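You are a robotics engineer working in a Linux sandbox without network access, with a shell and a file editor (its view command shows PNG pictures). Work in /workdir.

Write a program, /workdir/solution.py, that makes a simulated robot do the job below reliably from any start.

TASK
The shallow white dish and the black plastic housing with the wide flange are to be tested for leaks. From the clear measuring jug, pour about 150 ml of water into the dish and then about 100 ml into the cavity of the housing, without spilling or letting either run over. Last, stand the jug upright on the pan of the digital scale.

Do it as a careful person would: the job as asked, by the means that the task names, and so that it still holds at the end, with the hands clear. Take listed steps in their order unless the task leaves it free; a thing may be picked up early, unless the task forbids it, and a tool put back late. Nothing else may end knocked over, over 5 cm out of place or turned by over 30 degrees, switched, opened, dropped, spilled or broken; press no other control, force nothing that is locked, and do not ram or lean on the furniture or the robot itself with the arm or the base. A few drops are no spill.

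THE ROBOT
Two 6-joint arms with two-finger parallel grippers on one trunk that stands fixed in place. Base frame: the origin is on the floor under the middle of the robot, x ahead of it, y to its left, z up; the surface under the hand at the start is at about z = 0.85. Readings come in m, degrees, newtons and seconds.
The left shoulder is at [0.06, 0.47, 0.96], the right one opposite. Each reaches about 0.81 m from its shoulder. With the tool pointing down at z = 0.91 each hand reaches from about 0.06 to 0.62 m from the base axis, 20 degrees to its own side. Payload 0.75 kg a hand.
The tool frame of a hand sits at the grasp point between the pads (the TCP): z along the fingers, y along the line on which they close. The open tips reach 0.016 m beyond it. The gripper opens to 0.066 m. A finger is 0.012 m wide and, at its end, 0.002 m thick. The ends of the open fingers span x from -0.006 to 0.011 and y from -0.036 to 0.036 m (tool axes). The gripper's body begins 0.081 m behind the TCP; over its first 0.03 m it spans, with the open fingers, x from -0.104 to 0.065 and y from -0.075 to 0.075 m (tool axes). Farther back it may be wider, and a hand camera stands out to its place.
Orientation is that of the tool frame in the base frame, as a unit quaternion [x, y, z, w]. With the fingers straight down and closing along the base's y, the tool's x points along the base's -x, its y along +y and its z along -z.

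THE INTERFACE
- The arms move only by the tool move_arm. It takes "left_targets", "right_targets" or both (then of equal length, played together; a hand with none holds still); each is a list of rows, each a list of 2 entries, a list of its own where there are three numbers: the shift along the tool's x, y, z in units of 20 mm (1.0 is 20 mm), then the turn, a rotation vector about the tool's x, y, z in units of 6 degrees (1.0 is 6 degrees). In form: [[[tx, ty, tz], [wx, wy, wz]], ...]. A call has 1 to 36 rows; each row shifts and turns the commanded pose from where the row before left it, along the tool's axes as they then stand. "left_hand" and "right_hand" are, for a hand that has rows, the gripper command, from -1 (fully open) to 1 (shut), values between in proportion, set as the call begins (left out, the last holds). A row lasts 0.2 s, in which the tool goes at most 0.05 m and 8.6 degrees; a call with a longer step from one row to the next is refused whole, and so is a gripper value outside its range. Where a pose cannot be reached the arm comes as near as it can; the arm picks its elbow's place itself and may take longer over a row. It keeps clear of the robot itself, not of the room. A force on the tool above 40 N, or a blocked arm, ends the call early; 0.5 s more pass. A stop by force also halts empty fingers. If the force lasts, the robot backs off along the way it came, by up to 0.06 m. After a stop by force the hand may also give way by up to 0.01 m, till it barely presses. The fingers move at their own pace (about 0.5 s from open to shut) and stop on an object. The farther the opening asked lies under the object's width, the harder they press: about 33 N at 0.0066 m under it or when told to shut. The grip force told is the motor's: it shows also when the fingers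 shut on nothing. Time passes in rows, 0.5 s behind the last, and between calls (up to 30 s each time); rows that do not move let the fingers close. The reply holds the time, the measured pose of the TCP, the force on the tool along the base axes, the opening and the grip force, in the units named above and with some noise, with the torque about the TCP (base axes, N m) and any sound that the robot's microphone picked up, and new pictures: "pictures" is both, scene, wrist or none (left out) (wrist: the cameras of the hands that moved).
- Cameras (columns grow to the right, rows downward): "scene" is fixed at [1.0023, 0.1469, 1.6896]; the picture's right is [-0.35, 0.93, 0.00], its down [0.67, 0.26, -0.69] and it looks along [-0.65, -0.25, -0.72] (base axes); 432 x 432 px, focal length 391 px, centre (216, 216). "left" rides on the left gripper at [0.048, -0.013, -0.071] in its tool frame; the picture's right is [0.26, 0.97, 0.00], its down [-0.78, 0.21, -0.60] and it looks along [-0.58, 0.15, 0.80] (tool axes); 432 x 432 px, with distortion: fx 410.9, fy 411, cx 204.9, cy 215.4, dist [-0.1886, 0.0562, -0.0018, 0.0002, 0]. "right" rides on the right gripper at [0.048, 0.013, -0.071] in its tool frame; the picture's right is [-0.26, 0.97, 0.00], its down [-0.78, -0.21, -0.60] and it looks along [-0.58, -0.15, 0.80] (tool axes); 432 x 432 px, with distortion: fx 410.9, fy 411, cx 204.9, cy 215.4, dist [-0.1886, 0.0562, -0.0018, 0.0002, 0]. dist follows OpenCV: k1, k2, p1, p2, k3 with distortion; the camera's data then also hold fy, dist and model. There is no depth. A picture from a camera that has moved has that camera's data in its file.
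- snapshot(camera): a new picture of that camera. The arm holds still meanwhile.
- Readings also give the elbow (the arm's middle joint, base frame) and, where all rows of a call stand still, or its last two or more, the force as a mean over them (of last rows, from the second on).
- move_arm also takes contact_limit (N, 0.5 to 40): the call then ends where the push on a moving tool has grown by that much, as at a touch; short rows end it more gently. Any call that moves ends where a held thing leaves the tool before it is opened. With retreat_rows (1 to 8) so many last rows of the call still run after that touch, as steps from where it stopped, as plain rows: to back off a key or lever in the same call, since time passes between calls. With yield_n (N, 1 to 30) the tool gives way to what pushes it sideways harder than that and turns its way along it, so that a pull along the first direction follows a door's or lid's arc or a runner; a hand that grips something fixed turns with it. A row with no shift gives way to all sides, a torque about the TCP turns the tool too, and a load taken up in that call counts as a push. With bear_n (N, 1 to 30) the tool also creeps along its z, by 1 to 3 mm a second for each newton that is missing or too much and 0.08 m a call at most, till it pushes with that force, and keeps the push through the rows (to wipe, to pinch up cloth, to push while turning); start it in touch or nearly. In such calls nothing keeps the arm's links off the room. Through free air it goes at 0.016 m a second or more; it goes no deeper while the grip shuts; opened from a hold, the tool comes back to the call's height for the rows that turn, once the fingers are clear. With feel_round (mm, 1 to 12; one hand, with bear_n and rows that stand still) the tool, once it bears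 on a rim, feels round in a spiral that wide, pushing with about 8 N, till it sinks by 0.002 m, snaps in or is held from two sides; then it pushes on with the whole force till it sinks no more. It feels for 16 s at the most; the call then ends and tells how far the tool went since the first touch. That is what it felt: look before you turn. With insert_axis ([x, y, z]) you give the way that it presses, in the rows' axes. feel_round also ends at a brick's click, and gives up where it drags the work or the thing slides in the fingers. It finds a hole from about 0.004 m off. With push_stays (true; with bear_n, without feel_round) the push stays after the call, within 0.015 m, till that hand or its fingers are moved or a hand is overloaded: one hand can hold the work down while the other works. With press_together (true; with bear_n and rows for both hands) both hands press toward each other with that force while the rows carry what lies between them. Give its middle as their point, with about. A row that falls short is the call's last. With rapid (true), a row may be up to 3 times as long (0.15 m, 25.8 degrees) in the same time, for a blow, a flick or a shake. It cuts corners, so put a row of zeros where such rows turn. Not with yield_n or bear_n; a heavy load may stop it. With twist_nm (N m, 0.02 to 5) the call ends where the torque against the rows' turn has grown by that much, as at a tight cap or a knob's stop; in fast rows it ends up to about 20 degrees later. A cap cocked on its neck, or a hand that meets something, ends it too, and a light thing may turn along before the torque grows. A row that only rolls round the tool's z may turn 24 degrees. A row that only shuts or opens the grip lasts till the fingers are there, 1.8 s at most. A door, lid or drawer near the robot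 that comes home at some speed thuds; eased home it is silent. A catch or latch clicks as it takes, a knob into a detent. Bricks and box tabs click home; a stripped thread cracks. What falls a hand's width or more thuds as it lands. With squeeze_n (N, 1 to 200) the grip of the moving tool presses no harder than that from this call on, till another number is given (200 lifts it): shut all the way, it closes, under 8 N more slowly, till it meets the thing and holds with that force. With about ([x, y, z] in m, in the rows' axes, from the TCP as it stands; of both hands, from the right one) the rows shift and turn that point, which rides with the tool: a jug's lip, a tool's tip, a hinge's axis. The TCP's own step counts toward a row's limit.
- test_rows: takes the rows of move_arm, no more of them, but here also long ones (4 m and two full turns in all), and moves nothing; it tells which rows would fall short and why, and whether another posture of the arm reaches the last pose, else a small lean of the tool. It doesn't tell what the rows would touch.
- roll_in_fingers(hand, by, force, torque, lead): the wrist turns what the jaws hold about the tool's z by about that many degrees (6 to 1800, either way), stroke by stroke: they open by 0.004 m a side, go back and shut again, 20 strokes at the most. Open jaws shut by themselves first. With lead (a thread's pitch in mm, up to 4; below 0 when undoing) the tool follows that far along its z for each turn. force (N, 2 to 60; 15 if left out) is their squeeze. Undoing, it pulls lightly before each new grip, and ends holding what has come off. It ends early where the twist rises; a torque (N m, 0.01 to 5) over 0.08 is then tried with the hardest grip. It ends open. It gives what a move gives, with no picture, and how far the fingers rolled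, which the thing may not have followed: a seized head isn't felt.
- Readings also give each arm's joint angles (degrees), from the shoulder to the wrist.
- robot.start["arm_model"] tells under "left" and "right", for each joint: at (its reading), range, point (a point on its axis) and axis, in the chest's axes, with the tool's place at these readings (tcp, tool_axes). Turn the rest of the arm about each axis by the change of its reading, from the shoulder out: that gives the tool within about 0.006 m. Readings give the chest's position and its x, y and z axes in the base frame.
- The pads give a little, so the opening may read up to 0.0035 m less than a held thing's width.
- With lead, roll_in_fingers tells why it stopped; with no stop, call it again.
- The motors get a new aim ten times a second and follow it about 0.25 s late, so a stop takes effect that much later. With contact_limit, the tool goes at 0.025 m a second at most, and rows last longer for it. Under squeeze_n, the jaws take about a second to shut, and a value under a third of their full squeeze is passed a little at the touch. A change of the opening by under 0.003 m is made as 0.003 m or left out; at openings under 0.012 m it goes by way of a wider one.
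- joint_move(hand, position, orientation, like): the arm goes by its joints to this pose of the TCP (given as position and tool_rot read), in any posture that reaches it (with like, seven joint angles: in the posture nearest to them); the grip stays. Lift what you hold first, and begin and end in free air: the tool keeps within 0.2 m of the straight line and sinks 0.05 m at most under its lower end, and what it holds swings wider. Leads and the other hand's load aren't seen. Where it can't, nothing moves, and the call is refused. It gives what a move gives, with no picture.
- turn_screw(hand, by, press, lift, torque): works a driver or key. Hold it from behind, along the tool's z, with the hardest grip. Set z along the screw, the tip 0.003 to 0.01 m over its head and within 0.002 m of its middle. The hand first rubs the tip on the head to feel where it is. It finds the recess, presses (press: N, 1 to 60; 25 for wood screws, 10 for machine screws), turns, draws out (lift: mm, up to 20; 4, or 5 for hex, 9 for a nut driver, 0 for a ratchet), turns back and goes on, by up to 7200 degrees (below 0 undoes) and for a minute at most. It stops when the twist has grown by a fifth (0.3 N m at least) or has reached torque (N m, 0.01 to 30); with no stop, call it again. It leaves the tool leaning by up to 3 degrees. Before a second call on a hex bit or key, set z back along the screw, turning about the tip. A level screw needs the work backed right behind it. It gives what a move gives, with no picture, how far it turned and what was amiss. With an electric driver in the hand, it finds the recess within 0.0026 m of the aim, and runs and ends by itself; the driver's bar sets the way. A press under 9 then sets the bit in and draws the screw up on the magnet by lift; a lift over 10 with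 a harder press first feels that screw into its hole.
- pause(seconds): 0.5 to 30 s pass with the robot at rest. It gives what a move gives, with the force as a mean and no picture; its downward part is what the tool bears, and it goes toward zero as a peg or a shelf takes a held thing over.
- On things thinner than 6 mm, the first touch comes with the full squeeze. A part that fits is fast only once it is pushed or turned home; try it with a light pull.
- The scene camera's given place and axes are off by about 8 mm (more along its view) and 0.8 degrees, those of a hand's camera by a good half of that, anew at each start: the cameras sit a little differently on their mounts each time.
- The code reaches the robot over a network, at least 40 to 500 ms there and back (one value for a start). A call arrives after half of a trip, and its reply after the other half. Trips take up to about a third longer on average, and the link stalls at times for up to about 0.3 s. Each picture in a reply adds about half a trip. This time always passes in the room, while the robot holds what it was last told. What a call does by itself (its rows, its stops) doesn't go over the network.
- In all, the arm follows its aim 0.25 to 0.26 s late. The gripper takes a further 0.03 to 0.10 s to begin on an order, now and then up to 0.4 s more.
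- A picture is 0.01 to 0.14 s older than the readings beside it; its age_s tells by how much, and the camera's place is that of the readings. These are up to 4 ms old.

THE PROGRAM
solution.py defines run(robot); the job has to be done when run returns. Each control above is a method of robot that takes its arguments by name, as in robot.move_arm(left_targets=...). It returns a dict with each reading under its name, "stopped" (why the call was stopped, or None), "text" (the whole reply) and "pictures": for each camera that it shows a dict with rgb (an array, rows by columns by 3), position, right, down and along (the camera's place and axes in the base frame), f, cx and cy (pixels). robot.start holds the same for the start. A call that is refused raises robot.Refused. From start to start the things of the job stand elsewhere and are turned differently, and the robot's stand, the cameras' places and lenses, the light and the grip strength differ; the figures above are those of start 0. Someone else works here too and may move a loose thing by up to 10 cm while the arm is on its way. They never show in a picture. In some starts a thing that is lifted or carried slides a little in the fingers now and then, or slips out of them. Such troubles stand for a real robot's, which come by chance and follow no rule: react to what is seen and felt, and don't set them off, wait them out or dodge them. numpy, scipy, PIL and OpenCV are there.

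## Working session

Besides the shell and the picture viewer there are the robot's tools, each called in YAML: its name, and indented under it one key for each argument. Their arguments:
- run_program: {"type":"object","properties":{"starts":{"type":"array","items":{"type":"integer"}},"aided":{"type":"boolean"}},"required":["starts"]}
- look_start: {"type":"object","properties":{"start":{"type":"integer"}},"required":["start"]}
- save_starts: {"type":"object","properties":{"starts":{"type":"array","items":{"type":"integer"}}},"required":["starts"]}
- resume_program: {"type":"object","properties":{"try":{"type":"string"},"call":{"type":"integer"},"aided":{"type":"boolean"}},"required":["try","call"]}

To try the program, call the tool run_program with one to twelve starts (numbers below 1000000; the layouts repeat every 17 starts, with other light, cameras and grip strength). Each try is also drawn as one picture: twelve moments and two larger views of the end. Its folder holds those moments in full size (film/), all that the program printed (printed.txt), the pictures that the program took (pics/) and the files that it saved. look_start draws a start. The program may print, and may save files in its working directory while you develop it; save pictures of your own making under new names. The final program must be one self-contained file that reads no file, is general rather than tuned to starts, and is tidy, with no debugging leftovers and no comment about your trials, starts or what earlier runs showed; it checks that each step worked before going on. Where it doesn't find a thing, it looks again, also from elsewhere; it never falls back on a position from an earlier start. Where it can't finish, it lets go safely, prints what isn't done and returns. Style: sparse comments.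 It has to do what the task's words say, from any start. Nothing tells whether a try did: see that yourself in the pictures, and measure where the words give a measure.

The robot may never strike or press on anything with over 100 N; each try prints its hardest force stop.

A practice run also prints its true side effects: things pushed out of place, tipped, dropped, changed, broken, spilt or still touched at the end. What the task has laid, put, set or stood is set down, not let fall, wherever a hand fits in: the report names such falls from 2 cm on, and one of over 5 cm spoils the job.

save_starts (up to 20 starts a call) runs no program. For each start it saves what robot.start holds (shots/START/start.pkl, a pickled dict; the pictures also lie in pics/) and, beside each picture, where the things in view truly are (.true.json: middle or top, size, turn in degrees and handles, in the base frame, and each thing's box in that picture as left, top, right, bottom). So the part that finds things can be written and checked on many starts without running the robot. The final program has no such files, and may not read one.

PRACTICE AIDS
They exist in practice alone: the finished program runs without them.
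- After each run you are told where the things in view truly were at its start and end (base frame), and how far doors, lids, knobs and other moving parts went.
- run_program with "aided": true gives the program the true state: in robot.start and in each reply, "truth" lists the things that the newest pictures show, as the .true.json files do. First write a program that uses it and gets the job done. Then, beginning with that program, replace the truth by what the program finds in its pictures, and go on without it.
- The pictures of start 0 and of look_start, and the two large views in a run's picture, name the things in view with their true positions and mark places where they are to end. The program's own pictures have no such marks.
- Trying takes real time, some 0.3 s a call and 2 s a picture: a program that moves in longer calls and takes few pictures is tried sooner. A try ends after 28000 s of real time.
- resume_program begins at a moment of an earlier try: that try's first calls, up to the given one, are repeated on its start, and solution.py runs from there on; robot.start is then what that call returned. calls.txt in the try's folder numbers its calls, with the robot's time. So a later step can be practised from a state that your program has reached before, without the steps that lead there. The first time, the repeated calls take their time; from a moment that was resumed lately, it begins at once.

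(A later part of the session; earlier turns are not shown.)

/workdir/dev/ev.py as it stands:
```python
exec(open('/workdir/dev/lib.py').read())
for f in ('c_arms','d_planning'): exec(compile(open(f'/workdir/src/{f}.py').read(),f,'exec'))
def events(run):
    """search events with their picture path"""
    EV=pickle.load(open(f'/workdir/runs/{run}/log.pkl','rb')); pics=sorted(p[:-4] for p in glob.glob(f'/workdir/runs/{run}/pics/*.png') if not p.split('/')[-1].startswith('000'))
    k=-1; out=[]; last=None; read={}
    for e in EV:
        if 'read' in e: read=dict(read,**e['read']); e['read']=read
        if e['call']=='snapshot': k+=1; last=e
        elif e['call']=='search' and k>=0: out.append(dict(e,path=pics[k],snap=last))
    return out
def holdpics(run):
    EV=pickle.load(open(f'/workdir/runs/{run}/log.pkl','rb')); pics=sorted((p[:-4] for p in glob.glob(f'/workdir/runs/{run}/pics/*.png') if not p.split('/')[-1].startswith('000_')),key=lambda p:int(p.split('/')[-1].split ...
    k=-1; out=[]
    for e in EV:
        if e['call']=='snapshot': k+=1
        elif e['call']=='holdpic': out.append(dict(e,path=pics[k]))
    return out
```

```bash
cd /workdir && cat dev/log.py; cat dev/dry.sh; cat dev/show.sh; cat /tmp/tq.py; ls; ls dev
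```

```text
# ---- dev logging
import pickle
np.set_printoptions(precision=1, suppress=True, linewidth=220)
DBG=open('dbg.txt','w'); EV=[]; ST=dict(n=0,t=0,truth=None,job=None,pic=None)
def dbg(*a): print('%3d %5.1f'%(ST['n'],ST['t']),*a,file=DBG,flush=True)
def tr(name):
    T=ST['truth']
    if not T: return None
    if isinstance(T,dict): T=T['things']
    T=[x for x in T if x['name']==name]; return T[0] if T else None
def true_jug(J=None,tcp=None,g=None):
    t=tr('measuring jug')
    if t is None: return None
    from scipy.optimize import least_squares
    c=np.array(t['centre']); h=np.array(t['handles'][0])
    def pose(x): return frame(turn(x[:3])@J[:3,:3],J[:3,3]+x[3:])
    def res(x):
        P=pose(x); return np.r_[(apply(P,[0.015,0,0.072])-c)/0.0004,(apply(P,[0.095,0,0.080])-h)/0.0004,(tilt_of(P)-t['tilt'])/0.4,x[:3]/0.1,(apply(P,g)-tcp)/0.012]
    return pose(least_squares(res,np.zeros(6)).x),t['tilt']
class Proxy:
    def __init__(s,r): s.r=r; s.start=r.start; s.Refused=r.Refused; ST['truth']=r.start.get('truth')
    def __getattr__(s,k):
        def f(**kw):
            r=getattr(s.r,k)(**kw); ST['n']+=1; ST['t']=r.get('time_s',ST['t']); ST['truth']=r.get('truth',ST['truth']); j=ST['job']
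            EV.append(dict(n=ST['n'],call=k,t=ST['t'],truth=ST['truth'],hold=j.hold,grip=j.grip,read={x:r[x] for x in r if x.startswith(('left','right'))},aim={h:a.aim.copy() for h,a in j.arms.items()}))
            if r.get('stopped'): dbg('STOPPED',r['stopped'][:100])
            snd=[l for l in r.get('text','').splitlines() if 'sound' in l.lower() or 'heard' in l.lower()]
            if snd: dbg('SOUND',snd)
            return r
        return f
_search=search
def search(view,kind,guess,half,count=3,yaws=None,lean=0):
    F=_search(view,kind,guess,half,count,yaws,lean); f=F[0]
    EV.append(dict(n=ST['n'],call='search',cam=view.camera,kind=kind.name,guess=guess,half=half,count=count,yaws=yaws,lean=lean,pose=f.pose,q=f.quality))
    if not (kind is not JUG and f.quality>0.7): dbg('   search',view.camera,kind.name,'q',[round(float(x.quality),2) for x in F[:2]],'off',(apply(f.pose,[0,0,kind.top])-apply(guess,[0,0,kind.top]))*1000,'rot',np.degrees(turn_of(guess[:3,:3].T@f.pose[:3,:3])))
    return F
_fit_water=fit_water
def fit_water(rim,sd):
    f=_fit_water(rim,sd); dbg('   water V %.1f'%volume_at(f.shape[0]),'slope',np.degrees(f.shape[1:3]),'sup',np.round(f.support*100)); return f
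def status(j):
    if not j.hold: return ''
    J=j.jug(); T=true_jug(J,j.holder.pose[:3,3],j.grip[:3,3]); s='read tilt %.1f w %.4f'%(angle_between(J[:3,2],UP),j.holder.width)
    if T: s+=' | true tilt %d rot %s liperr %s footerr %s'%(T[1],np.degrees(turn_of(J[:3,:3].T@T[0][:3,:3])),(apply(T[0],LIP)-apply(J,LIP))*1000,(T[0][:3,3]-J[:3,3])*1000)
    return s
def hook(name,fmt):
    f=getattr(Job,name)
    def g(self,*a,**k):
        try: r=f(self,*a,**k)
        except Failure as e: dbg(name,'FAILED',str(e)[:90]); raise
        dbg(name,fmt(self,a,r)); return r
    setattr(Job,name,g)
def err_place(j,kind,pose):
    t=tr({'dish':'weighing dish','housing':'plastic housing','scale':'digital scale','jug':'measuring jug'}[kind.name])
    if t is None: return ''
    return (pose[:2,3]-(np.array(t['centre'])+rot_z(t['yaw'])@{'jug':[-0.015,0,0],'housing':[0.010,-0.002,0]}.get(kind.name,[0,0,0]))[:2])*1000
hook('survey',lambda j,a,r:[(k.name,err_place(j,k,p)) for k,p in j.places.items()])
hook('find',lambda j,a,r:(a[0].name,err_place(j,a[0],j.places[a[0]])))
hook('sight_jug',lambda j,a,r:(r,err_place(j,JUG,j.places[JUG]),'z %.1f'%(1000*j.places[JUG][2,3])))
hook('scene_drift',lambda j,a,r:None if r is None else r*1000)
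hook('pick',lambda j,a,r:'%s %s %s'%(a[0],status(j),' '.join('%s %s'%(k.name,err_place(j,k,p)) for k,p in j.places.items())))
hook('measure',lambda j,a,r:'V=%.1f %s grip %s %s'%(j.volume,status(j),1000*(j.grip[:3,3]-grip_of(j.hold)[:3,3]),np.degrees(turn_of(grip_of(j.hold)[:3,:3]@j.grip[:3,:3].T))))
hook('check_places',lambda j,a,r:'%s %s'%(err_place(j,a[0],j.places[a[0]]),status(j)))
def true_lip(j):
    J=j.jug(); T=true_jug(J,j.holder.pose[:3,3],j.grip[:3,3]); h=err_place(j,HOUSING,j.places[HOUSING])
    return (apply(T[0],LIP)-apply(J,LIP))*1000+np.r_[h,0] if T and len(h) else ''
hook('lip_error',lambda j,a,r:'%s true %s'%(1000*r,true_lip(j)))
_chart=lip_chart
def lip_chart(views,jugs,hand):
    C=_chart(views,jugs,hand); EV.append(dict(n=ST['n'],call='chart',cam=views[0].camera,jugs=jugs,hand=hand)); return C
hook('housing_skew',lambda j,a,r:'%s %s'%(a[0][0].camera,None if r is None else np.degrees(turn_of(r[:3,:3]))))
def _sl(j,a,r):
    EV.append(dict(n=ST['n'],call='sight',expected=a[1],true=true_lip(j),jug=j.jug(),known=j.places[HOUSING]))
    s=' '.join('az %.0f el %.0f s %.2f'%(heading(ray),-np.degrees(np.arcsin(ray[2])),sc.max()) for ray,sc in r)
    if len(r)==2: k=np.argmax(r[0][1]+r[1][1]); s+=' | joint %.2f %.2f cos %.2f'%(r[0][1][k],r[1][1][k],r[0][0]@r[1][0])
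    return s
hook('sight_lip',_sl)
_pour=Job.pour
def pour(j,*a):
    dbg('plan course %d off %s merit %.2f onset %.1f goal %.1f lag %.1f'%(a[1].course,1000*(a[1].mouth-j.places[a[0].kind][:3,3])[:2],a[1].merit,tilt_for(j.volume),tilt_for(a[2]),a[3])); return _pour(j,*a)
Job.pour=pour
hook('lookout',lambda j,a,r:'%s'%(r and r.plain.sum()))
_sw=Lookout.sees_water
def sw(L,v):
    level,plain=L.level,L.plain; r=_sw(L,v); rise=L.level-cv2.dilate(level,disc(1))-np.median(L.level-level); j=ST['job']
    dbg('   watch' if not r else ' WATER','%.2f'%tilt_of(j.jug()),np.sum(plain&(rise>L.step)),plain.sum(),'%.3f'%(np.sort(rise[plain])[-5] if plain.sum()>5 else 0),status(j)[:60] if r else ''); return r
Lookout.sees_water=sw
hook('lower',lambda j,a,r:'foot %.1f %s'%(1000*(j.jug()[2,3]-a[0][2,3]),status(j)))
hook('release',lambda j,a,r:err_place(j,JUG,j.places[JUG]))
hook('on_pan',lambda j,a,r:r)
_follow=Arm.follow
def follow(self,poses,**k):
    poses=list(poses); z0=self.pose[2,3]; dz=poses[-1][2,3]-self.aim[2,3]; _follow(self,poses,**k); j=ST['job']
    if j.hold and j.hold[0]==self.side:
        if len(poses)==12 and np.allclose(poses[-1],poses[0]):
            T=true_jug(j.jug(),self.pose[:3,3],j.grip[:3,3]); v=''
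            if T:
                K=min((DISH,HOUSING),key=lambda K:norm(j.places[K][:2,3]-apply(T[0],LIP)[:2])); d=np.r_[-err_place(j,K,T[0]@frame(origin=LIP)),0] if len(err_place(j,K,T[0])) else np.zeros(3)
                v='mouth ahead/left %s lipz %.0f'%((d@rot_z(heading(T[0][:3,2])))[:2],1000*(apply(T[0],LIP)[2]-TABLE))
            dbg('  TOP',status(j),v,'q',joints(self.side,self.pose))
        elif -0.0095<dz<-0.0065 and len(poses)<5: dbg('   down %.1f of %.1f foot %.1f'%(1000*(z0-self.pose[2,3]),-1000*dz,1000*j.jug()[2,3]),(tr('measuring jug') or {}).get('foot_top_z',''))
Arm.follow=follow
_cg=Job.check_grip
def cg(self):
    if HOLDPICS: self.robot.snapshot(camera=self.holder.side); EV.append(dict(n=ST['n'],call='holdpic',hold=self.hold,grip=self.grip,pose=self.holder.pose,truth=ST['truth'],by=__import__('sys')._getframe(1).f_code.co_name))
    _cg(self)
Job.check_grip=cg; HOLDPICS=False
_init=Job.__init__
def init(self,robot): _init(self,robot); ST['job']=self
Job.__init__=init
_run=run
def run(robot):
    try: _run(Proxy(robot))
    finally: pickle.dump(EV,open('log.pkl','wb'))
cd /workdir; (python dev/fake.py 0 1 2 3 4 5 6 7 8 > /tmp/o1 2>&1 & python dev/fake.py 9 10 11 12 13 14 15 16 > /tmp/o2 2>&1; wait); cat /tmp/o1 /tmp/o2
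grep -v "   search\|   water\|   down\|^right\|^left\|^chest\|scene_drift\|housing_skew\|sight_lip\|sight_jug\|release\|lower\|check_places \[\|pour course" runs/$1/dbg.txt | sed 's/footerr \[[^]]*\]//; s/ scale \[.*//; s/ q \[.*//; s/read tilt/rt/; s/| true tilt/tt/; s/ rot \[[^]]*\]//; s/mouth ahead.left/mouth/; s/  */ /g' | cut -c1-170
exec(open('/workdir/dev/ev.py').read())
np.set_printoptions(precision=1)
def jac(h,q):
    T0=links(h,q)[2]; C=[]
    for i in range(6):
        d=np.zeros(6); d[i]=1e-3; T=links(h,q+d)[2]; C.append(np.r_[T[:3,3]-T0[:3,3],turn_of(T[:3,:3]@T0[:3,:3].T)]/np.radians(1e-3))
    return np.array(C).T
def rows(run,h,n0=0,n1=9999):
    EV=pickle.load(open(f'/workdir/runs/{run}/log.pkl','rb')); last=None
    for e in EV:
        if 'read' in e and h+'_position' in e['read'] and e['call']=='move_arm':
            r=e['read']; q=np.delete(r[h+'_joint angles'],2); qa=joints(h,e['aim'][h]); tau=-jac(h,q).T@np.r_[r[h+'_force'],r[h+'_ft_torque']]
            if last is not None and n0<=e['n']<=n1: yield e['n'],q,q-last,qa-q,tau,np.array(r[h+'_force']),e['hold']
            last=q
if __name__=='__main__':
    for n,q,dq,lag,tau,F,hold in rows(sys.argv[1],sys.argv[2],int(sys.argv[3]),int(sys.argv[4])): print(n,'q',q[1:3],'dq',dq[:3],'lag',lag[:3],'tau',tau[:3],'F',F,'%.0f'%norm(F))
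dev
pics
runs
shots
solution.py
src
start0
aid.py
allposts.py
base.py
build.sh
calj.pkl
calj.py
calj2.pkl
calj2.py
cam.py
dry.sh
e1.py
e2.py
e3.py
e4.py
e5.py
e6.py
ev.py
fake.py
joint.py
lcd.py
lib.py
lipv.py
log.py
mont.py
pairs.py
show.sh
stream.py
sub.py
tilted.py
weigh.py
```

```bash
cd /workdir && for s in 41 44 45 39; do echo == $s; sh dev/show.sh 018_start$s | grep -v "  watch\| watch " | grep "plan\|TOP\|WATER\|measure\|lookout\|lip_error\|FAIL\|STOP" | sed 's/liperr.*grip/grip/' | cut -c1-140; done
```

```text
== 41
 17 37.1 measure V=303.5 rt 3.3 w 0.0042 tt 4 grip [ 2.7 4.9 -0. ] [ 3.2 -0.1 -5.7]
 46 94.7 measure V=302.2 rt 2.6 w 0.0037 tt 2 grip [-3.1 4.6 -0. ] [-1.2 -3.2 -5.6]
 46 94.7 plan course 310 off [-22.9 -19.4] merit 0.68 onset 59.8 goal 67.8 lag -5.0
 51 104.8 lookout 2881
 79 118.5 WATER 59.81 50 2868 0.062 rt 59.8 w 0.0037 tt 59 
 81 126.2 TOP rt 68.2 w 0.0035 tt 67 liperr [ 2.5 -7.5 3.3] mouth [-18.9 36.9] lipz 97
 90 144.8 measure V=163.3 rt 0.7 w 0.0035 tt 3 grip [-0.4 5.7 -3.1] [-1.9 -2.8 -5.4]
 90 144.8 plan course 310 off [-22.9 -19.4] merit 0.68 onset 67.1 goal 67.8 lag 0.7
 97 160.7 TOP rt 68.5 w 0.0035 tt 68 liperr [-1.4 -4.6 4.1] mouth [-15.2 39.6] lipz 93
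106 178.3 measure V=143.5 rt 1.0 w 0.0035 tt 1 grip [-2.7 4.5 -2.1] [-2.2 -3.1 -5.4]
136 238.8 measure V=143.5 rt 1.5 w 0.0024 tt 1 grip [ 3. -5. 0.] [ 1.2 -1.1 5.9]
136 238.8 plan course 260 off [0. 0.] merit 0.26 onset 68.3 goal 76.0 lag -5.0
153 266.2 lip_error FAILED the lip could not be made out over the housing
165 295.2 measure V=145.1 rt 0.2 w 0.0026 tt 2 grip [ 3.6 -5.3 2.6] [ 1.3 -1.1 6.1]
165 295.2 plan course 260 off [0. 0.] merit 0.26 onset 68.2 goal 76.0 lag -5.0
175 312.7 lip_error [-2. -2. 0.] true [-4.2 0.1 3.6]
180 321.3 lookout 2032
220 340.1 WATER 70.89 268 2066 1.667 rt 70.9 w 0.0024 tt 68 
223 351.1 TOP rt 79.4 w 0.0024 tt 77 liperr [-8.7 -6.3 -0.4] mouth [15.5 4.7] lipz 121
232 374.0 measure V=55.6 rt 0.1 w 0.0024 tt 2 grip [ 3.8 -5.3 1.8] [ 1.3 -0.9 6.1]
232 374.0 plan course 260 off [0. 0.] merit 0.26 onset 74.9 goal 76.0 lag 4.3
242 390.7 lip_error [ 4. 14. -10.] true [-3.8 0.4 0.6]
250 402.4 lip_error [ 0. 2. -4.] true [-10.5 2.6 1.2]
258 412.5 lip_error [-4. 0. -2.] true [-3.9 -0.1 1.3]
262 420.1 lookout 1530
270 423.9 WATER 79.67 70 1520 1.273 rt 79.7 w 0.0024 tt 77 
273 429.7 TOP rt 81.4 w 0.0024 tt 79 liperr [-3.7 -6.4 -0.5] mouth [15. -4.1] lipz 114
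282 451.5 measure V=39.0 rt 0.3 w 0.0024 tt 3 grip [ 3.6 -5.2 2.1] [ 1.4 -0.8 6.4]
== 44
 20 47.9 measure V=328.9 rt 9.6 w 0.0033 tt 9 grip [ 0.6 -1. -0. ] [-8.4 -5. 0.9]
 49 111.0 measure V=328.6 rt 1.6 w 0.0040 tt 0 grip [-0. -0. -0.] [-0.9 -1.2 0. ]
 49 111.0 plan course 120 off [-34.6 -20. ] merit 0.53 onset 58.6 goal 66.2 lag -5.0
 54 122.8 lookout None
 57 132.6 TOP rt 61.4 w 0.0040 tt 58 liperr [-8.8 -7.5 -4.6] mouth [ 6.4 -40.4] lipz 100
 66 152.7 measure V=330.5 rt 1.0 w 0.0040 tt 1 grip [ 1. -0.8 0.3] [-1. -1.6 -0.2]
 66 152.7 plan course 120 off [-34.6 -20. ] merit 0.53 onset 58.5 goal 66.2 lag 2.9
 71 164.8 lookout None
 74 174.7 TOP rt 69.1 w 0.0040 tt 65 liperr [-4.8 -5.8 -5.1] mouth [ 10.2 -34.1] lipz 83
 82 193.5 measure V=195.7 rt 1.5 w 0.0040 tt 2 grip [ 0.7 -0.2 1.1] [-0.7 -1.7 -0.9]
 82 193.5 plan course 120 off [-34.6 -20. ] merit 0.53 onset 65.2 goal 66.2 lag 3.9
 89 211.7 TOP rt 70.4 w 0.0040 tt 67 liperr [-4.4 -6. -6.9] mouth [ 12.5 -34.6] lipz 76
 97 229.9 measure V=173.1 rt 1.0 w 0.0040 tt 1 grip [ 0.8 -0.5 1.4] [-0.5 -1.9 -0.9]
129 295.1 measure V=163.7 rt 9.2 w 0.0036 tt 9 grip [-11.8 12.4 0. ] [ -4.2 -7.7 -17.6]
129 295.1 plan course 240 off [0. 0.] merit 0.70 onset 67.1 goal 74.1 lag -5.0
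146 325.0 lip_error [-2. -8. 14.] true [-3.7 -6.1 12.6]
161 350.2 lip_error [-2. -8. 16.] true [-4.9 -5. 12.7]
164 358.0 lookout 2919
196 377.8 WATER 68.12 233 2671 1.307 rt 68.1 w 0.0036 tt 67 
199 388.6 TOP rt 75.6 w 0.0033 tt 74 liperr [ -2.2 -13.1 13.2] mouth [ 6.5 -4. ] lipz 115
208 410.5 measure V=77.9 rt 1.9 w 0.0033 tt 3 grip [-9.9 12. 3.8] [ -5.9 -7.5 -18. ]
208 410.5 plan course 240 off [0. 0.] merit 0.70 onset 72.9 goal 74.1 lag 2.7
218 427.3 lip_error [ -6. -14. 20.] true [ -4.3 -12.6 16.7]
222 436.2 lookout None
225 443.7 TOP rt 77.1 w 0.0033 tt 75 liperr [ -2.5 -15.5 16.1] mouth [13.8 -4.1] lipz 113
236 471.9 measure V=66.7 rt 0.4 w 0.0033 tt 2 grip [-10.3 12.2 5.4] [ -5.6 -7.5 -17.4]
== 45
 18 38.0 measure V=306.2 rt 1.7 w 0.0035 tt 1 grip [ 6. 11.9 0. ] [ -1.6 -0.8 -13.6]
 18 38.0 plan course 140 off [-12.7 -8. ] merit 0.62 onset 59.6 goal 67.5 lag -5.0
 25 50.3 lookout 2783
 64 70.8 TOP rt 62.3 w 0.0035 tt 57 liperr [-9.1 6.8 5. ] mouth [-11.6 2.2] lipz 94
 72 88.7 measure V=304.9 rt 0.4 w 0.0035 tt 1 grip [ 4.8 10.9 0.9] [ -2.3 0.6 -12.5]
 72 88.7 plan course 140 off [-12.7 -8. ] merit 0.67 onset 59.7 goal 67.5 lag 1.3
 77 99.0 lookout 2744
 93 106.2 WATER 63.29 184 2701 0.070 rt 63.3 w 0.0035 tt 59 
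 95 113.8 TOP rt 71.5 w 0.0032 tt 67 liperr [-15.4 -2.8 -2.6] mouth [-5.7 -6.8] lipz 80
103 131.4 measure V=171.8 rt 0.7 w 0.0032 tt 1 grip [ 4. 11.3 2.1] [ -3.1 2. -12.3]
103 131.4 plan course 140 off [-12.7 -8. ] merit 0.67 onset 66.6 goal 67.5 lag 3.6
110 147.2 TOP rt 71.3 w 0.0032 tt 68 liperr [-11.8 0.1 -3.8] mouth [-3.9 -3.4] lipz 77
119 164.6 measure V=147.8 rt 0.5 w 0.0032 tt 1 grip [ 3.7 10.3 0.5] [ -3.3 2.4 -11.1]
149 222.7 measure V=149.1 rt 5.2 w 0.0038 tt 4 grip [ 6.7 -13.9 0. ] [ 1.5 -4.5 15.7]
216 331.0 measure V=147.3 rt 3.8 w 0.0057 tt 3 grip [ 5.3 -11.2 -0. ] [-1.7 -2.9 12.6]
216 331.0 plan course 240 off [0. 0.] merit 0.25 onset 68.1 goal 75.6 lag -5.0
226 348.7 lip_error [-6. -8. 12.] true [ 2.5 -15.2 10.6]
234 358.6 lip_error [-8. -8. 12.] true [ -0.5 -12.6 10.7]
238 365.8 lookout 2284
280 384.1 WATER 71.68 55 2228 1.170 rt 71.7 w 0.0057 tt 68 
283 394.5 TOP rt 79.8 w 0.0054 tt 76 liperr [-12.7 -3.8 8.8] mouth [12.5 -5.8] lipz 113
292 418.0 measure V=56.8 rt 0.5 w 0.0054 tt 2 grip [ 5.8 -10.4 0.9] [-2.7 -2.6 13.5]
292 418.0 plan course 240 off [0. 0.] merit 0.25 onset 74.7 goal 75.6 lag 4.7
302 435.5 lip_error [-10. -6. 6.] true [ -1.9 -16.6 9. ]
306 442.6 lookout None
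309 448.9 TOP rt 80.5 w 0.0054 tt 78 liperr [-5.4 -9.1 8. ] mouth [ 4.5 -16.8] lipz 114
318 471.2 measure V=46.6 rt 1.6 w 0.0051 tt 2 grip [ 6. -9.9 1.3] [-4.1 -3.6 14.2]
== 39
 20 54.4 measure V=336.2 rt 3.4 w 0.0030 tt 3 grip [ 2.6 -4.3 -0. ] [ 0.9 -3. 5.1]
 20 54.4 plan course 300 off [-24.6 -17.2] merit 0.68 onset 58.2 goal 65.8 lag -5.0
 27 70.2 lookout 1990
 37 79.3 WATER 54.06 8 1853 0.056 rt 54.1 w 0.0027 tt 50 
 40 89.2 TOP rt 61.9 w 0.0027 tt 54 liperr [ 0.8 21.4 -3.4] mouth [27.1 15.5] lipz 111
 49 110.8 measure V=331.1 rt 19.2 w 0.0035 tt 20 grip [ 6.6 -12.5 8.9] [16.4 7.5 2.7]
 73 173.1 measure V=335.0 rt 0.7 w 0.0031 tt 2 grip [-2.3 -3.2 -0. ] [1.1 1.1 4. ]
 73 173.1 plan course 140 off [-25.1 -16.4] merit 0.68 onset 58.3 goal 65.8 lag -5.0
 80 188.8 lookout 679
104 210.5 WATER 57.78 7 609 0.030 rt 57.8 w 0.0031 tt 57 
107 220.5 TOP rt 65.8 w 0.0030 tt 65 liperr [-7.9 -3.7 -0.3] mouth [ 0.3 -28.4] lipz 107
115 241.9 measure V=194.7 rt 1.4 w 0.0030 tt 0 grip [-1.9 -1.9 1.3] [1. 0.9 4.6]
147 315.2 measure V=192.3 rt 9.7 w 0.0036 tt 10 grip [-5.4 6.6 0. ] [-6.8 -6.5 -9. ]
147 315.2 plan course 200 off [0. 0.] merit 0.77 onset 65.4 goal 71.8 lag -5.0
157 335.6 lip_error [-6. -6. 16.] true [-11.6 11.2 16.4]
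165 349.7 lip_error [-6. -6. 18.] true [-11.1 7.8 19.2]
170 361.4 lookout 1639
216 402.9 WATER 69.34 42 1595 0.878 rt 69.3 w 0.0026 tt 65 
218 413.0 TOP rt 76.1 w 0.0026 tt 71 liperr [ -2. -27.7 21.7] mouth [ 6.7 -6.5] lipz 117
227 439.6 measure V=107.5 rt 8.7 w 0.0026 tt 8 grip [-5. 4.8 15. ] [ 0.7 -1.7 -4.2]
256 502.0 measure V=109.5 rt 2.6 w 0.0038 tt 2 grip [-9.2 11.4 -0.2] [ 0.2 -2.3 -16.8]
256 502.0 plan course 200 off [0. 0.] merit 0.73 onset 70.5 goal 71.8 lag 0.3
266 521.7 lip_error [-14. -10. 12.] true [-14.9 -5.7 15.4]
274 535.9 lip_error [-16. -10. 14.] true [-16.6 -1.5 14.7]
278 546.4 lookout 1062
288 555.5 WATER 71.11 7 1054 0.532 rt 71.1 w 0.0038 tt 70 
291 562.8 TOP rt 72.9 w 0.0038 tt 72 liperr [ -8.5 -15.4 14.8] mouth [9.6 2.5] lipz 121
300 587.4 measure V=96.2 rt 1.7 w 0.0038 tt 3 grip [-8. 11. -0.1] [ -0.6 -0.4 -17. ]
```

```bash
cd /workdir && cat dev/fake.py; python /tmp/tq.py 018_start43 right 40 75 | cut -c1-150
```

```text
# kinematic dry run with truth-based sightings
import pickle,json,sys,time,os,builtins
exec(open('/workdir/dev/lib.py').read())
for f in ('c_arms','d_planning','e_job'): exec(compile(open(f'/workdir/src/{f}.py').read(),f,'exec'))
class Fake:
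    class Refused(Exception): pass
    def __init__(s,n,seed=0,move=0):
        s.start=pickle.load(open(f'/workdir/shots/{n}/start.pkl','rb')); T=start_truth(n); s.rng=np.random.default_rng(seed)
        s.P={K:truth_of(T,K.name) for K in (JUG,DISH,HOUSING,SCALE)}; s.t=0; s.held=None; s.pics=0; s.V=330; s.got={DISH:0,HOUSING:0}; s.calls=0; s.worst=9
        s.T={h:frame(Rotation.from_quat(s.start[h+'_tool_rot']).as_matrix(),s.start[h+'_position']) for h in('left','right')}
        s.w={'left':.066,'right':.066}; s.press=0; s.err=s.rng.normal(2,1.5); s.log=[]; s.q3=99
    def reply(s):
        r=dict(stopped=None,text='',time_s=s.t,pictures=s.start['pictures']); s.calls+=1
        for h,T in s.T.items():
            T=shifted(T,s.press*UP) if s.held and s.held[0]==h else T
            r.update({h+'_tool_rot':Rotation.from_matrix(T[:3,:3]).as_quat(),h+'_position':T[:3,3],h+'_gripper_width':s.w[h],h+'_force':[0,0,0],h+'_grip_force':0})
        return r
    def snapshot(s,camera):
        s.t+=0.5; s.pics+=1; r=s.reply(); p=dict(s.start['pictures'][camera])
        if camera!='scene':
            C=s.T[camera]@CAMERA[camera]; p.update(position=C[:3,3],right=C[:3,0],down=C[:3,1],along=C[:3,2])
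        r['pictures']={camera:p}; return r
    def pause(s,seconds): s.t+=seconds+0.4; return s.reply()
    def move_arm(s,**k):
        for h in s.T:
            if h+'_hand' in k:
                if k[h+'_hand']>0.9: s.held=(h,frame(turn(np.radians(s.rng.normal(0,[3.5,2,5]))))@inv(s.T[h])@s.P[JUG]); s.w[h]=0.003
                else:
                    s.w[h]=0.033*(1-k[h+'_hand'])
                    if s.held and s.held[0]==h: s.held=None; s.press=0
            rows=k.get(h+'_targets',[]); assert len(rows)<=36
            for t,w in rows:
                assert norm(t)<=2.5 and norm(w)*6<=8.6,(t,w)
                s.T[h]=s.T[h]@frame(turn(np.radians(w)*6),np.array(t)*0.02); s.t+=0.2
                q=joints(h,s.T[h])
                if not (np.all(q>=LOWEST) and np.all(q<=HIGHEST)): print('LIMIT',h,q)
                if s.held and s.held[0]==h:
                    s.q3=min(s.q3,q[2]); J=s.T[h]@s.held[1]; x,y=J[:2,3]; floor=PLATE if x<0.21 else 0.868 if norm(J[:2,3]-s.P[SCALE][:2,3])<0.1 else TABLE
                    s.press=max(0,floor-J[2,3]); s.P[JUG]=J=shifted(J,s.press*UP)
                    keep=np.interp(angle_between(J[:3,2],UP)-s.err,TILTS,KEPT)
                    if keep<s.V:
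                        K=min(s.got,key=lambda K:norm(apply(J,LIP)[:2]-s.P[K][:2,3])); s.got[K]+=s.V-keep; s.V=keep
                        if norm(apply(J,LIP)[:2]-s.P[K][:2,3])>0.045: print('SPILL')
        s.t+=0.9; return s.reply()
def search(view,kind,guess,half,count=3,yaws=None,lean=0):
    kind=JUG if kind is WEIGHED else kind; P=F.P[kind]; pts=apply(inv(view.pose)@P,circle(min(kind.radius,0.09) if kind is not JUG else 0.06,kind.top if kind is not HOUSING else 0.076,24)); seen=(view.pixels(view.project(pts))[2]&(pts[:,2]>0)).mean()
    ok=np.all(np.abs(P[:2,3]-guess[:2,3])<np.array(half[:2])+0.01) and seen>0.2
    return [Sighting(view,P.copy() if ok else guess,np.zeros(0),np.array([0.9 if ok else 0.2]),(0.9 if ok else 0.2)*seen**.5)]
def fit_water(rim,sd):
    lv=np.linspace(0.003,0.1,200); return Sighting(rim.view,rim.pose,np.array([np.interp(F.V,volume_at(lv),lv),*(-rim.pose[2,:2]/rim.pose[2,2])]),np.array([rim.support[0],1,1,1]),rim.quality)
def lip_chart(views,jugs,hand):
    c=views[1].locate(apply(F.P[JUG],LIP)); r,k=np.indices((432,432)); vis=unhidden(views[1].pose[:3,3],apply(jugs[1],NEAR_LIP),hand[:,:3],hand[:,3]+0.007).mean()
    ray=unit(apply(jugs[1],LIP)-views[1].pose[:3,3])
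    if not any(l.startswith(views[1].camera[0]+':') for l in F.log): F.log.append('%s:%.1f/f%.1f/e%d'%(views[1].camera[0],vis,-ray@jugs[1][:3,2],-np.degrees(np.arcsin(ray[2]))))
    return 0.8*vis*np.exp(-((k-c[0])**2+(r-c[1])**2)/400)
def wrapm(name,fmt):
    f=getattr(Job,name)
    def g(self,*a,**k):
        r=f(self,*a,**k); F.log.append(fmt(self,a,r)); return r
    setattr(Job,name,g)
wrapm('pick',lambda j,a,r:'pick(%s%d/%d)'%(a[0][0][0],*a[0][1:]))
wrapm('pour',lambda j,a,r:'pour(c%d m%.2f l%d q%d)'%(a[1].course,a[1].merit,1000*norm(a[1].mouth-j.places[a[0].kind][:3,3]),F.q3)+(setattr(F,'q3',99) or ''))
class Lookout:
    def __init__(s,view,inside,black): s.camera=view.camera; s.plain=np.ones((432,432),bool); s.V=F.V
    def sees_water(s,view): return F.V<s.V-0.01
wrapm('set_down',lambda j,a,r:'down')
_route=route
def route(start,goals,spread,safety):
    c=_route(start,goals,spread,safety)
    if c is None: F.log.append('NOROUTE')
    else:
        m=safety(bezier(c,np.linspace(0,1,50))).min()
        if m<0.2: F.log.append('[%s %.2f@%d]'%('/'.join(f.function for f in __import__('inspect').stack()[2:4]),m,2*np.argmin(safety(bezier(c,np.linspace(0,1,50))))))
    return c
if __name__=='__main__':
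    for n in sys.argv[1:]:
        F=Fake(n,int(n)); t=time.time(); out=[]; print=lambda *a:out.append(' '.join(map(str,a))); run(F); print=builtins.print
        print(n,' '.join(F.log),'|',' '.join(dict.fromkeys(out)),'| t %.0f pics %d calls %d cpu %.0f'%(F.t,F.pics,F.calls,time.time()-t),flush=True)
```

```bash
cd /workdir && for s in 40 46 37 48; do echo == $s; sh dev/show.sh 018_start$s | grep -v "  watch\| watch " | grep "plan\|TOP\|WATER\|measure\|FAIL\|STOP" | sed 's/liperr.*grip/grip/; s/liperr \[[^]]*\]//; s/ rt [0-9.]* w [0-9.]* tt [0-9]* grip.*//' | cut -c1-120; done; for s in 43 49; do echo == $s; grep "plan\|STOP\|pick\|TOP" runs/018_start$s/dbg.txt | cut -c1-140; done
```

```text
== 40
 18 38.3 measure V=323.3
 18 38.3 plan course 150 off [-12.1 -8.9] merit 0.74 onset 58.8 goal 66.5 lag -5.0
 64 71.5 TOP rt 61.5 w 0.0029 tt 56  mouth [ -3.1 -21.1] lipz 92
 73 90.4 measure V=326.4
 73 90.4 plan course 150 off [-12.1 -8.9] merit 0.74 onset 58.7 goal 66.5 lag 2.9
 96 110.4 WATER 63.31 18 1230 0.064 rt 63.3 w 0.0029 tt 58 
 98 118.0 TOP rt 71.4 w 0.0025 tt 66  mouth [ -3.1 -24.6] lipz 71
107 136.8 measure V=181.4
139 194.5 measure V=174.9
139 194.5 plan course 230 off [0. 0.] merit 0.33 onset 66.4 goal 73.1 lag -5.0
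202 253.3 WATER 68.33 57 2664 1.347 rt 68.3 w 0.0029 tt 66 
205 263.4 TOP rt 75.4 w 0.0029 tt 73  mouth [9.2 3.5] lipz 112
214 286.1 measure V=89.2
214 286.1 plan course 230 off [0. 0.] merit 0.33 onset 72.1 goal 73.1 lag 2.7
248 337.5 TOP rt 76.3 w 0.0025 tt 74  mouth [9.5 3.3] lipz 121
257 354.8 measure V=75.4
== 46
 18 45.4 measure V=313.5
 18 45.4 plan course 290 off [-21.4 -21. ] merit 0.68 onset 59.3 goal 67.1 lag -5.0
 45 77.6 WATER 58.02 23 1122 0.062 rt 58.0 w 0.0025 tt 59 
 48 87.4 TOP rt 66.0 w 0.0025 tt 66  mouth [-11.4 24. ] lipz 97
 56 107.5 measure V=171.5
 85 174.2 measure V=168.8
 85 174.2 plan course 250 off [0. 0.] merit 0.35 onset 66.8 goal 73.6 lag -5.0
141 244.5 WATER 68.40 540 2426 1.412 rt 68.4 w 0.0032 tt 67 
143 254.8 TOP rt 75.5 w 0.0032 tt 74  mouth [ 9.5 -6.2] lipz 115
152 280.2 measure V=82.0
152 280.2 plan course 250 off [0. 0.] merit 0.35 onset 72.6 goal 73.6 lag -0.1
193 332.4 WATER 76.85 87 1505 1.043 rt 76.9 w 0.0025 tt 74 
196 339.6 TOP rt 78.5 w 0.0025 tt 76  mouth [8.7 2.6] lipz 120
205 363.2 measure V=61.3
== 37
 17 43.5 measure V=332.1
 17 43.5 plan course 290 off [-12.3 -8.6] merit 0.74 onset 58.4 goal 66.0 lag -5.0
 56 83.4 WATER 59.99 123 1143 0.067 rt 60.0 w 0.0040 tt 58 
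 58 91.9 TOP rt 67.8 w 0.0040 tt 66  mouth [-2.2 20.6] lipz 103
 66 112.4 measure V=191.5
 66 112.4 plan course 290 off [0. 0.] merit 0.71 onset 65.5 goal 66.0 lag 0.8
 74 132.7 TOP rt 66.9 w 0.0036 tt 65  mouth [2.7 1.8] lipz 96
 83 153.1 measure V=189.9
113 225.8 measure V=190.3
113 225.8 plan course 250 off [0. 0.] merit 0.63 onset 65.5 goal 72.0 lag -5.0
177 299.7 WATER 69.43 250 2096 1.441 rt 69.4 w 0.0026 tt 66 
180 310.9 TOP rt 76.1 w 0.0024 tt 72  mouth [14. 5.] lipz 115
189 336.2 measure V=91.1
== 48
 25 67.5 measure V=335.1
 25 67.5 plan course 110 off [-14. -5.1] merit 0.59 onset 58.3 goal 65.8 lag -5.0
 33 90.6 TOP rt 61.1 w 0.0079 tt 60  mouth [ -4.4 -13.7] lipz 100
 42 111.8 measure V=293.1
 42 111.8 plan course 110 off [-14. -5.1] merit 0.59 onset 60.3 goal 65.8 lag 0.8
 50 134.6 TOP rt 66.5 w 0.0079 tt 65  mouth [ -5.9 -13. ] lipz 89
 58 154.4 measure V=186.1
 85 214.8 measure V=184.9
 85 214.8 plan course 230 off [0. 0.] merit 0.78 onset 65.8 goal 72.4 lag -5.0
151 292.8 WATER 69.68 204 1910 1.743 rt 69.7 w 0.0029 tt 65 
153 302.8 TOP rt 76.7 w 0.0025 tt 72  mouth [20.2 -5.1] lipz 123
161 326.3 measure V=100.0
161 326.3 plan course 230 off [0. 0.] merit 0.80 onset 71.2 goal 72.4 lag 5.4
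187 364.7 WATER 77.47 24 1472 1.270 rt 77.5 w 0.0025 tt 72 
190 371.8 TOP rt 79.3 w 0.0025 tt 74  mouth [19.5 -5.2] lipz 116
199 393.4 measure V=78.4
== 43
 10  20.8 pick ('right', -35, 24) read tilt 2.9 w 0.0032 | true tilt 4 rot [0.5 1.4 0. ] liperr [ 0.9 -3.4 -1.9] footerr [-2.8 -2.6 -3.4] sc
 18  38.2 plan course 150 off [-32.2 -23.7] merit 0.47 onset 58.3 goal 65.8 lag -5.0
 24  51.3 STOPPED stopped in row 4 (right hand): the force on the tool passed its limit at 40 N (the readings are from
 25  52.7 STOPPED stopped in row 4 (right hand): the force on the tool passed its limit at 40 N (the readings are from
 26  54.4 STOPPED stopped in row 5 (right hand): the force on the tool passed its limit at 40 N (the readings are from
== 49
 10  22.0 pick ('right', -35, 24) read tilt 3.4 w 0.0039 | true tilt 6 rot [ 3.6 -0.9  2.7] liperr [-7.7  6.4  0.1] footerr [-4.2 -5.5  1.8]
 18  39.3 plan course 150 off [-30.8 -25.5] merit 0.19 onset 59.0 goal 66.7 lag -5.0
 24  52.5 STOPPED stopped in row 3 (right hand): the force on the tool passed its limit at 40 N (the readings are from
 25  54.0 STOPPED stopped in row 4 (right hand): the force on the tool passed its limit at 40 N (the readings are from
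 26  55.7 STOPPED stopped in row 5 (right hand): the force on the tool passed its limit at 40 N (the readings are from
```

```bash
cd /workdir && sh dev/dry.sh 2>&1 | sed 's/ [srl]:[0-9.]*\/f[-0-9.]*\/e[0-9]*//g' | cut -c1-260
```

```text
0 pick(r35/24) pour(c310 m0.63 l14 q56) down pick(l35/0) pour(c250 m0.63 l0 q57) down pick(r-35/0) | dish: 161 ml housing: 107 ml Done. | t 288 pics 68 calls 184 cpu 3
1 pick(r-35/0) pour(c160 m0.73 l15 q60) pour(c160 m0.73 l15 q58) down pick(l35/0) pour(c240 m0.55 l0 q58) down pick(r-35/0) | dish: 164 ml housing: 109 ml Done. | t 332 pics 78 calls 208 cpu 4
2 pick(r35/0) down pick(r35/0) down pick(r35/0) down pick(r35/0) down pick(r35/0) down pick(r35/0) down pick(r35/0) pour(c290 m0.48 l40 q53) down pick(l35/0) pour(c230 m0.65 l0 q55) down pick(r-35/0) | dish: 160 ml housing: 106 ml Done. | t 566 pics 104 calls 
3 pick(r-35/0) [look/measure -0.01@0] pour(c160 m0.73 l15 q55) pour(c160 m0.73 l15 q56) down pick(l35/0) pour(c240 m0.37 l0 q58) down pick(r-35/0) | dish: 164 ml housing: 108 ml Done. | t 354 pics 92 calls 235 cpu 4
4 pick(r-35/24) pour(c100 m0.74 l14 q62) down pick(l35/0) pour(c250 m0.78 l0 q58) down pick(r-35/0) | dish: 164 ml housing: 109 ml Done. | t 284 pics 64 calls 176 cpu 3
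5 pick(r-35/12) pour(c150 m0.70 l15 q58) down pick(l35/0) pour(c250 m0.71 l0 q58) down pick(r-35/0) | dish: 160 ml housing: 106 ml Done. | t 281 pics 62 calls 174 cpu 3
6 pick(r-35/12) pour(c150 m0.64 l39 q57) pour(c150 m0.64 l39 q59) down pick(l35/0) pour(c230 m0.46 l0 q58) down pick(r-35/0) | dish: 163 ml housing: 108 ml Done. | t 330 pics 82 calls 216 cpu 4
7 pick(r-35/24) pour(c130 m0.64 l39 q59) down pick(l35/12) pour(c260 m0.63 l0 q58) down pick(r-35/0) | dish: 165 ml housing: 109 ml Done. | t 291 pics 68 calls 185 cpu 2
8 pick(r35/0) pour(c270 m0.68 l30 q66) down pick(l35/0) pour(c240 m0.58 l0 q59) down pick(r-35/0) | dish: 158 ml housing: 105 ml Done. | t 289 pics 56 calls 162 cpu 2
9 pick(r-35/24) pour(c140 m0.64 l40 q58) down pick(l35/0) pour(c250 m0.49 l0 q58) down pick(r-35/0) | dish: 160 ml housing: 106 ml Done. | t 280 pics 62 calls 172 cpu 3
10 pick(r35/24) [look/measure -0.92@0] pour(c300 m0.59 l40 q62) down pick(l35/0) pour(c240 m0.68 l0 q63) down pick(r-35/0) | dish: 159 ml housing: 106 ml Done. | t 284 pics 60 calls 169 cpu 3
11 pick(r-35/0) [look/measure -1.29@0] pour(c150 m0.72 l14 q55) down pick(l35/12) pour(c240 m0.56 l0 q53) down pick(r-35/0) | dish: 164 ml housing: 109 ml Done. | t 287 pics 68 calls 184 cpu 3
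12 pick(r35/12) pour(c290 m0.74 l15 q55) down pick(l35/0) pour(c240 m0.72 l0 q57) down pick(l35/0) | dish: 156 ml housing: 105 ml Done. | t 283 pics 66 calls 179 cpu 3
13 pick(r-35/12) pour(c140 m0.68 l29 q56) pour(c140 m0.68 l29 q56) down pick(l35/0) pour(c210 m0.36 l0 q58) down pick(l35/0) | dish: 161 ml housing: 107 ml Done. | t 369 pics 98 calls 247 cpu 3
14 pick(r-57/35) pour(c110 m0.55 l14 q64) pour(c100 m0.58 l14 q53) down pick(l35/0) pour(c250 m0.69 l0 q55) down pick(r-35/0) | dish: 161 ml housing: 109 ml Done. | t 334 pics 81 calls 214 cpu 4
15 pick(r57/35) pour(c320 m0.64 l39 q56) pour(c320 m0.64 l39 q57) down pick(l35/0) pour(c210 m0.77 l0 q58) | dish: 150 ml housing: 107 ml Done. | t 251 pics 46 calls 136 cpu 3
16 pick(r-35/12) pour(c110 m0.68 l29 q66) down pick(l35/12) pour(c230 m0.56 l0 q57) [measure/fill 0.11@0] down pick(r-35/0) | dish: 163 ml housing: 108 ml Done. | t 289 pics 64 calls 176 cpu 3
```

```bash
cd /workdir && python /tmp/tq.py 018_start43 right 10 27 | cut -c1-150; python /tmp/tq.py 018_start49 right 17 27 | cut -c1-150; cat /tmp/tq3.py
```

```text
10 q [  0.2 102. ] dq [-0.1 -0.8 -7.8] lag [ 0.4 -2.1 -0.8] tau [ 0.3 -5.2 -3.7] F [  1.9   0.4 -14.7] 15
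11 q [11.5 92.2] dq [81.6 11.3 -9.8] lag [-0.  -0.1 -0.8] tau [ 1.7 -3.5 -7.3] F [  2.4 -17.6 -10. ] 20
12 q [11.6 91.5] dq [ 0.   0.1 -0.7] lag [-0.1 -0.1 -1.1] tau [ 1.5 -3.4 -6.9] F [  2.2 -16.4 -10. ] 19
13 q [11.7 91.2] dq [ 0.   0.1 -0.3] lag [-0.1 -0.2 -0.8] tau [ 1.3 -2.9 -5.6] F [  1.8 -13.1  -8.2] 16
15 q [11.7 91.1] dq [ 0.   0.  -0.1] lag [-0.1 -0.2 -0.7] tau [ 0.7 -2.3 -4.4] F [ 0.9 -9.9 -6.4] 12
17 q [11.8 91. ] dq [ 0.1  0.1 -0.1] lag [-0.2 -0.3 -0.6] tau [ 0.8 -2.2 -3.7] F [ 1.2 -7.6 -5.8] 10
19 q [37.4 53.6] dq [-55.9  25.6 -37.4] lag [-0.1 -0.9  0.1] tau [ 3.5 -3.8 -7.2] F [-21.6 -17.6  -9.6] 29
21 q [37.5 53.5] dq [-0.4  0.1 -0.1] lag [ 0.1 -1.7  0.1] tau [-1.3 -2.2  0.3] F [ 8.2  6.9 -1.5] 11
22 q [37.5 53.7] dq [0.  0.  0.2] lag [ 0.4 -2.6 -0.1] tau [ 0.7 -6.7 -4.7] F [ -1.5  -2.4 -11.1] 11
23 q [37.5 53.7] dq [0.2 0.  0. ] lag [ 0.5 -3.5 -0.2] tau [-3.1 -5.   1.7] F [23.2 17.1 -4. ] 29
24 q [37.5 54.4] dq [0.6 0.  0.7] lag [ 1.1 -5.3  2.8] tau [ 3.9 -3.8 -7.2] F [-21.3 -18.5  -9.6] 30
25 q [37.5 57.1] dq [0.1 0.  2.7] lag [  0.6 -11.8   1. ] tau [ 2.6 -3.3 -5.9] F [-15.8 -12.3  -6.5] 21
26 q [37.2 57.8] dq [-0.3 -0.3  0.7] lag [-18.7 -44.2  51.1] tau [ 1.4 -2.7 -3.4] F [-6.6 -5.5 -4.5] 10
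27 q [37.2 57.4] dq [ 0.   0.  -0.4] lag [ 0.  -0.1  0.4] tau [ 1.6 -1.7 -3.1] F [-8.5 -7.5 -3.9] 12
17 q [11.7 91. ] dq [ 0.   0.1 -0.1] lag [-0.3 -0.3 -0.4] tau [ 0.5 -2.2 -3.5] F [ 0.3 -6.6 -5. ] 8
19 q [38.1 55.9] dq [-52.1  26.4 -35.1] lag [-0.1 -0.9  0.2] tau [ 3.2 -3.8 -7.2] F [-20.8 -17.4  -8.5] 28
21 q [38.3 55.7] dq [ 0.   0.2 -0.2] lag [-0.1 -2.   0.5] tau [ 0.4 -3.7 -2.9] F [-2.1 -1.5 -5.4] 6
22 q [38.3 55.7] dq [0. 0. 0.] lag [-0.1 -2.9  0.6] tau [-1.6 -4.1 -0.9] F [ 7.7  7.7 -4.6] 12
23 q [38.2 55.9] dq [-0.1 -0.1  0.2] lag [-0.1 -3.7  0.7] tau [-3.6 -5.7  0.1] F [16.1 16.  -5.6] 23
24 q [38.1 56.8] dq [ 0.  -0.1  0.9] lag [ 1.  -5.1  3.1] tau [ 4.1 -4.  -6.9] F [-17.4 -18.   -9.1] 27
25 q [38. 60.] dq [ 0.2 -0.1  3.2] lag [  0.5 -12.2   2. ] tau [ 3.6 -3.7 -6.8] F [-17.5 -16.4  -7.3] 25
26 q [36.8 59.9] dq [-1.  -1.2 -0.1] lag [-25.5 -38.5  44.5] tau [0.7 0.2 0.1] F [ 0.9 -0.3  0.9] 1
27 q [37.  59.8] dq [ 0.1  0.2 -0.1] lag [-0.1 -0.3  0.2] tau [ 2.2  0.2 -2.2] F [-8.6 -8.7 -0.5] 12
exec(open('/tmp/tq.py').read().split("if __name__")[0])
for run in sorted(glob.glob('/workdir/runs/01[248]_*')):
    run=run.split('/')[-1]; s=run[-2:]
    stops={int(l.split()[0]) for l in open(f'/workdir/runs/{run}/dbg.txt') if 'STOPPED' in l}
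    for h in('left','right'):
        R=[(norm(F)*np.sin(np.radians(q[2]-11.3)),bool(hold and hold[0]==h),q[2],norm(F)) for n,q,dq,lag,tau,F,hold in rows(run,h) if n not in stops and q[2]<100]
        for ld in (True,False):
            a=np.array([r for r in R if r[1]==ld])
            s+=' | %s%s K%2.0f q%3.0f F%2.0f'%(h[0],'L' if ld else 'f',a[:,0].max(),a[:,2].min(),a[:,3].max()) if len(a) else ' |'+' '*16
    print(s)
```

```bash
cd /workdir && python /tmp/tq3.py; grep -l STOPPED runs/*/dbg.txt
```

```text
t3 |                 | lf K17 q 34 F17 | rL K19 q 31 F38 |                
t5 | lL K21 q 58 F26 | lf K21 q 41 F31 | rL K22 q 51 F31 | rf K20 q 48 F30
t7 | lL K24 q 55 F30 | lf K18 q 48 F30 | rL K21 q 42 F36 | rf K20 q 48 F31
20 | lL K22 q 60 F24 | lf K20 q 36 F28 | rL K25 q 50 F33 | rf K21 q 43 F31
22 | lL K21 q 66 F21 | lf K20 q 43 F31 | rL K22 q 60 F27 | rf K19 q 58 F24
23 | lL K20 q 57 F22 | lf K19 q 17 F27 | rL K20 q 58 F27 | rf K17 q 49 F27
24 | lL K23 q 54 F30 | lf K22 q 38 F33 | rL K22 q 20 F39 | rf K22 q 43 F32
25 | lL K22 q 58 F28 | lf K19 q 45 F27 | rL K19 q 71 F20 | rf K18 q 58 F23
26 |                 | lf K17 q 94 F18 | rL K20 q 11 F25 | rf K15 q 98 F15
27 |                 | lf K17 q 82 F17 | rL K22 q 27 F39 | rf K20 q 88 F20
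28 |                 | lf K19 q 79 F21 | rL K20 q 13 F37 | rf K14 q 14 F14
29 | lL K24 q 66 F24 | lf K21 q 43 F33 | rL K22 q 59 F30 | rf K21 q 47 F25
31 | lL K20 q 58 F25 | lf K17 q 56 F24 | rL K22 q 55 F28 | rf K18 q 52 F27
32 |                 | lf K16 q 94 F16 | rL K21 q 34 F36 | rf K18 q 46 F26
33 | lL K22 q 56 F28 | lf K18 q 60 F24 | rL K22 q 63 F26 | rf K19 q 52 F27
37 | lL K21 q 65 F22 | lf K19 q 61 F25 | rL K24 q 54 F32 | rf K18 q 52 F28
39 | lL K21 q 66 F21 | lf K21 q 51 F28 | rL K25 q 56 F32 | rf K19 q 44 F27
40 | lL K20 q 59 F21 | lf K17 q 31 F25 | rL K25 q 56 F33 | rf K17 q 54 F25
41 | lL K23 q 54 F30 | lf K21 q 45 F30 | rL K23 q 57 F31 | rf K20 q 42 F29
43 |                 | lf K17 q 64 F18 | rL K20 q 54 F29 | rf K15 q 34 F32
44 | lL K20 q 61 F21 | lf K19 q 29 F26 | rL K24 q 57 F28 | rf K22 q 53 F29
45 | lL K23 q 56 F31 | lf K21 q 44 F32 | rL K23 q 54 F31 | rf K17 q 58 F24
46 | lL K23 q 80 F23 | lf K21 q 44 F31 | rL K26 q 56 F35 | rf K20 q 54 F29
48 | lL K19 q 63 F19 | lf K17 q 60 F23 | rL K21 q 56 F26 | rf K18 q 53 F26
49 |                 | lf K15 q 63 F15 | rL K20 q 56 F28 | rf K19 q 41 F31
runs/009_start12/dbg.txt
runs/009_start5/dbg.txt
runs/012_start3/dbg.txt
runs/014_start23/dbg.txt
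runs/014_start24/dbg.txt
runs/014_start26/dbg.txt
runs/014_start27/dbg.txt
runs/014_start28/dbg.txt
runs/014_start32/dbg.txt
runs/018_start43/dbg.txt
runs/018_start49/dbg.txt
```

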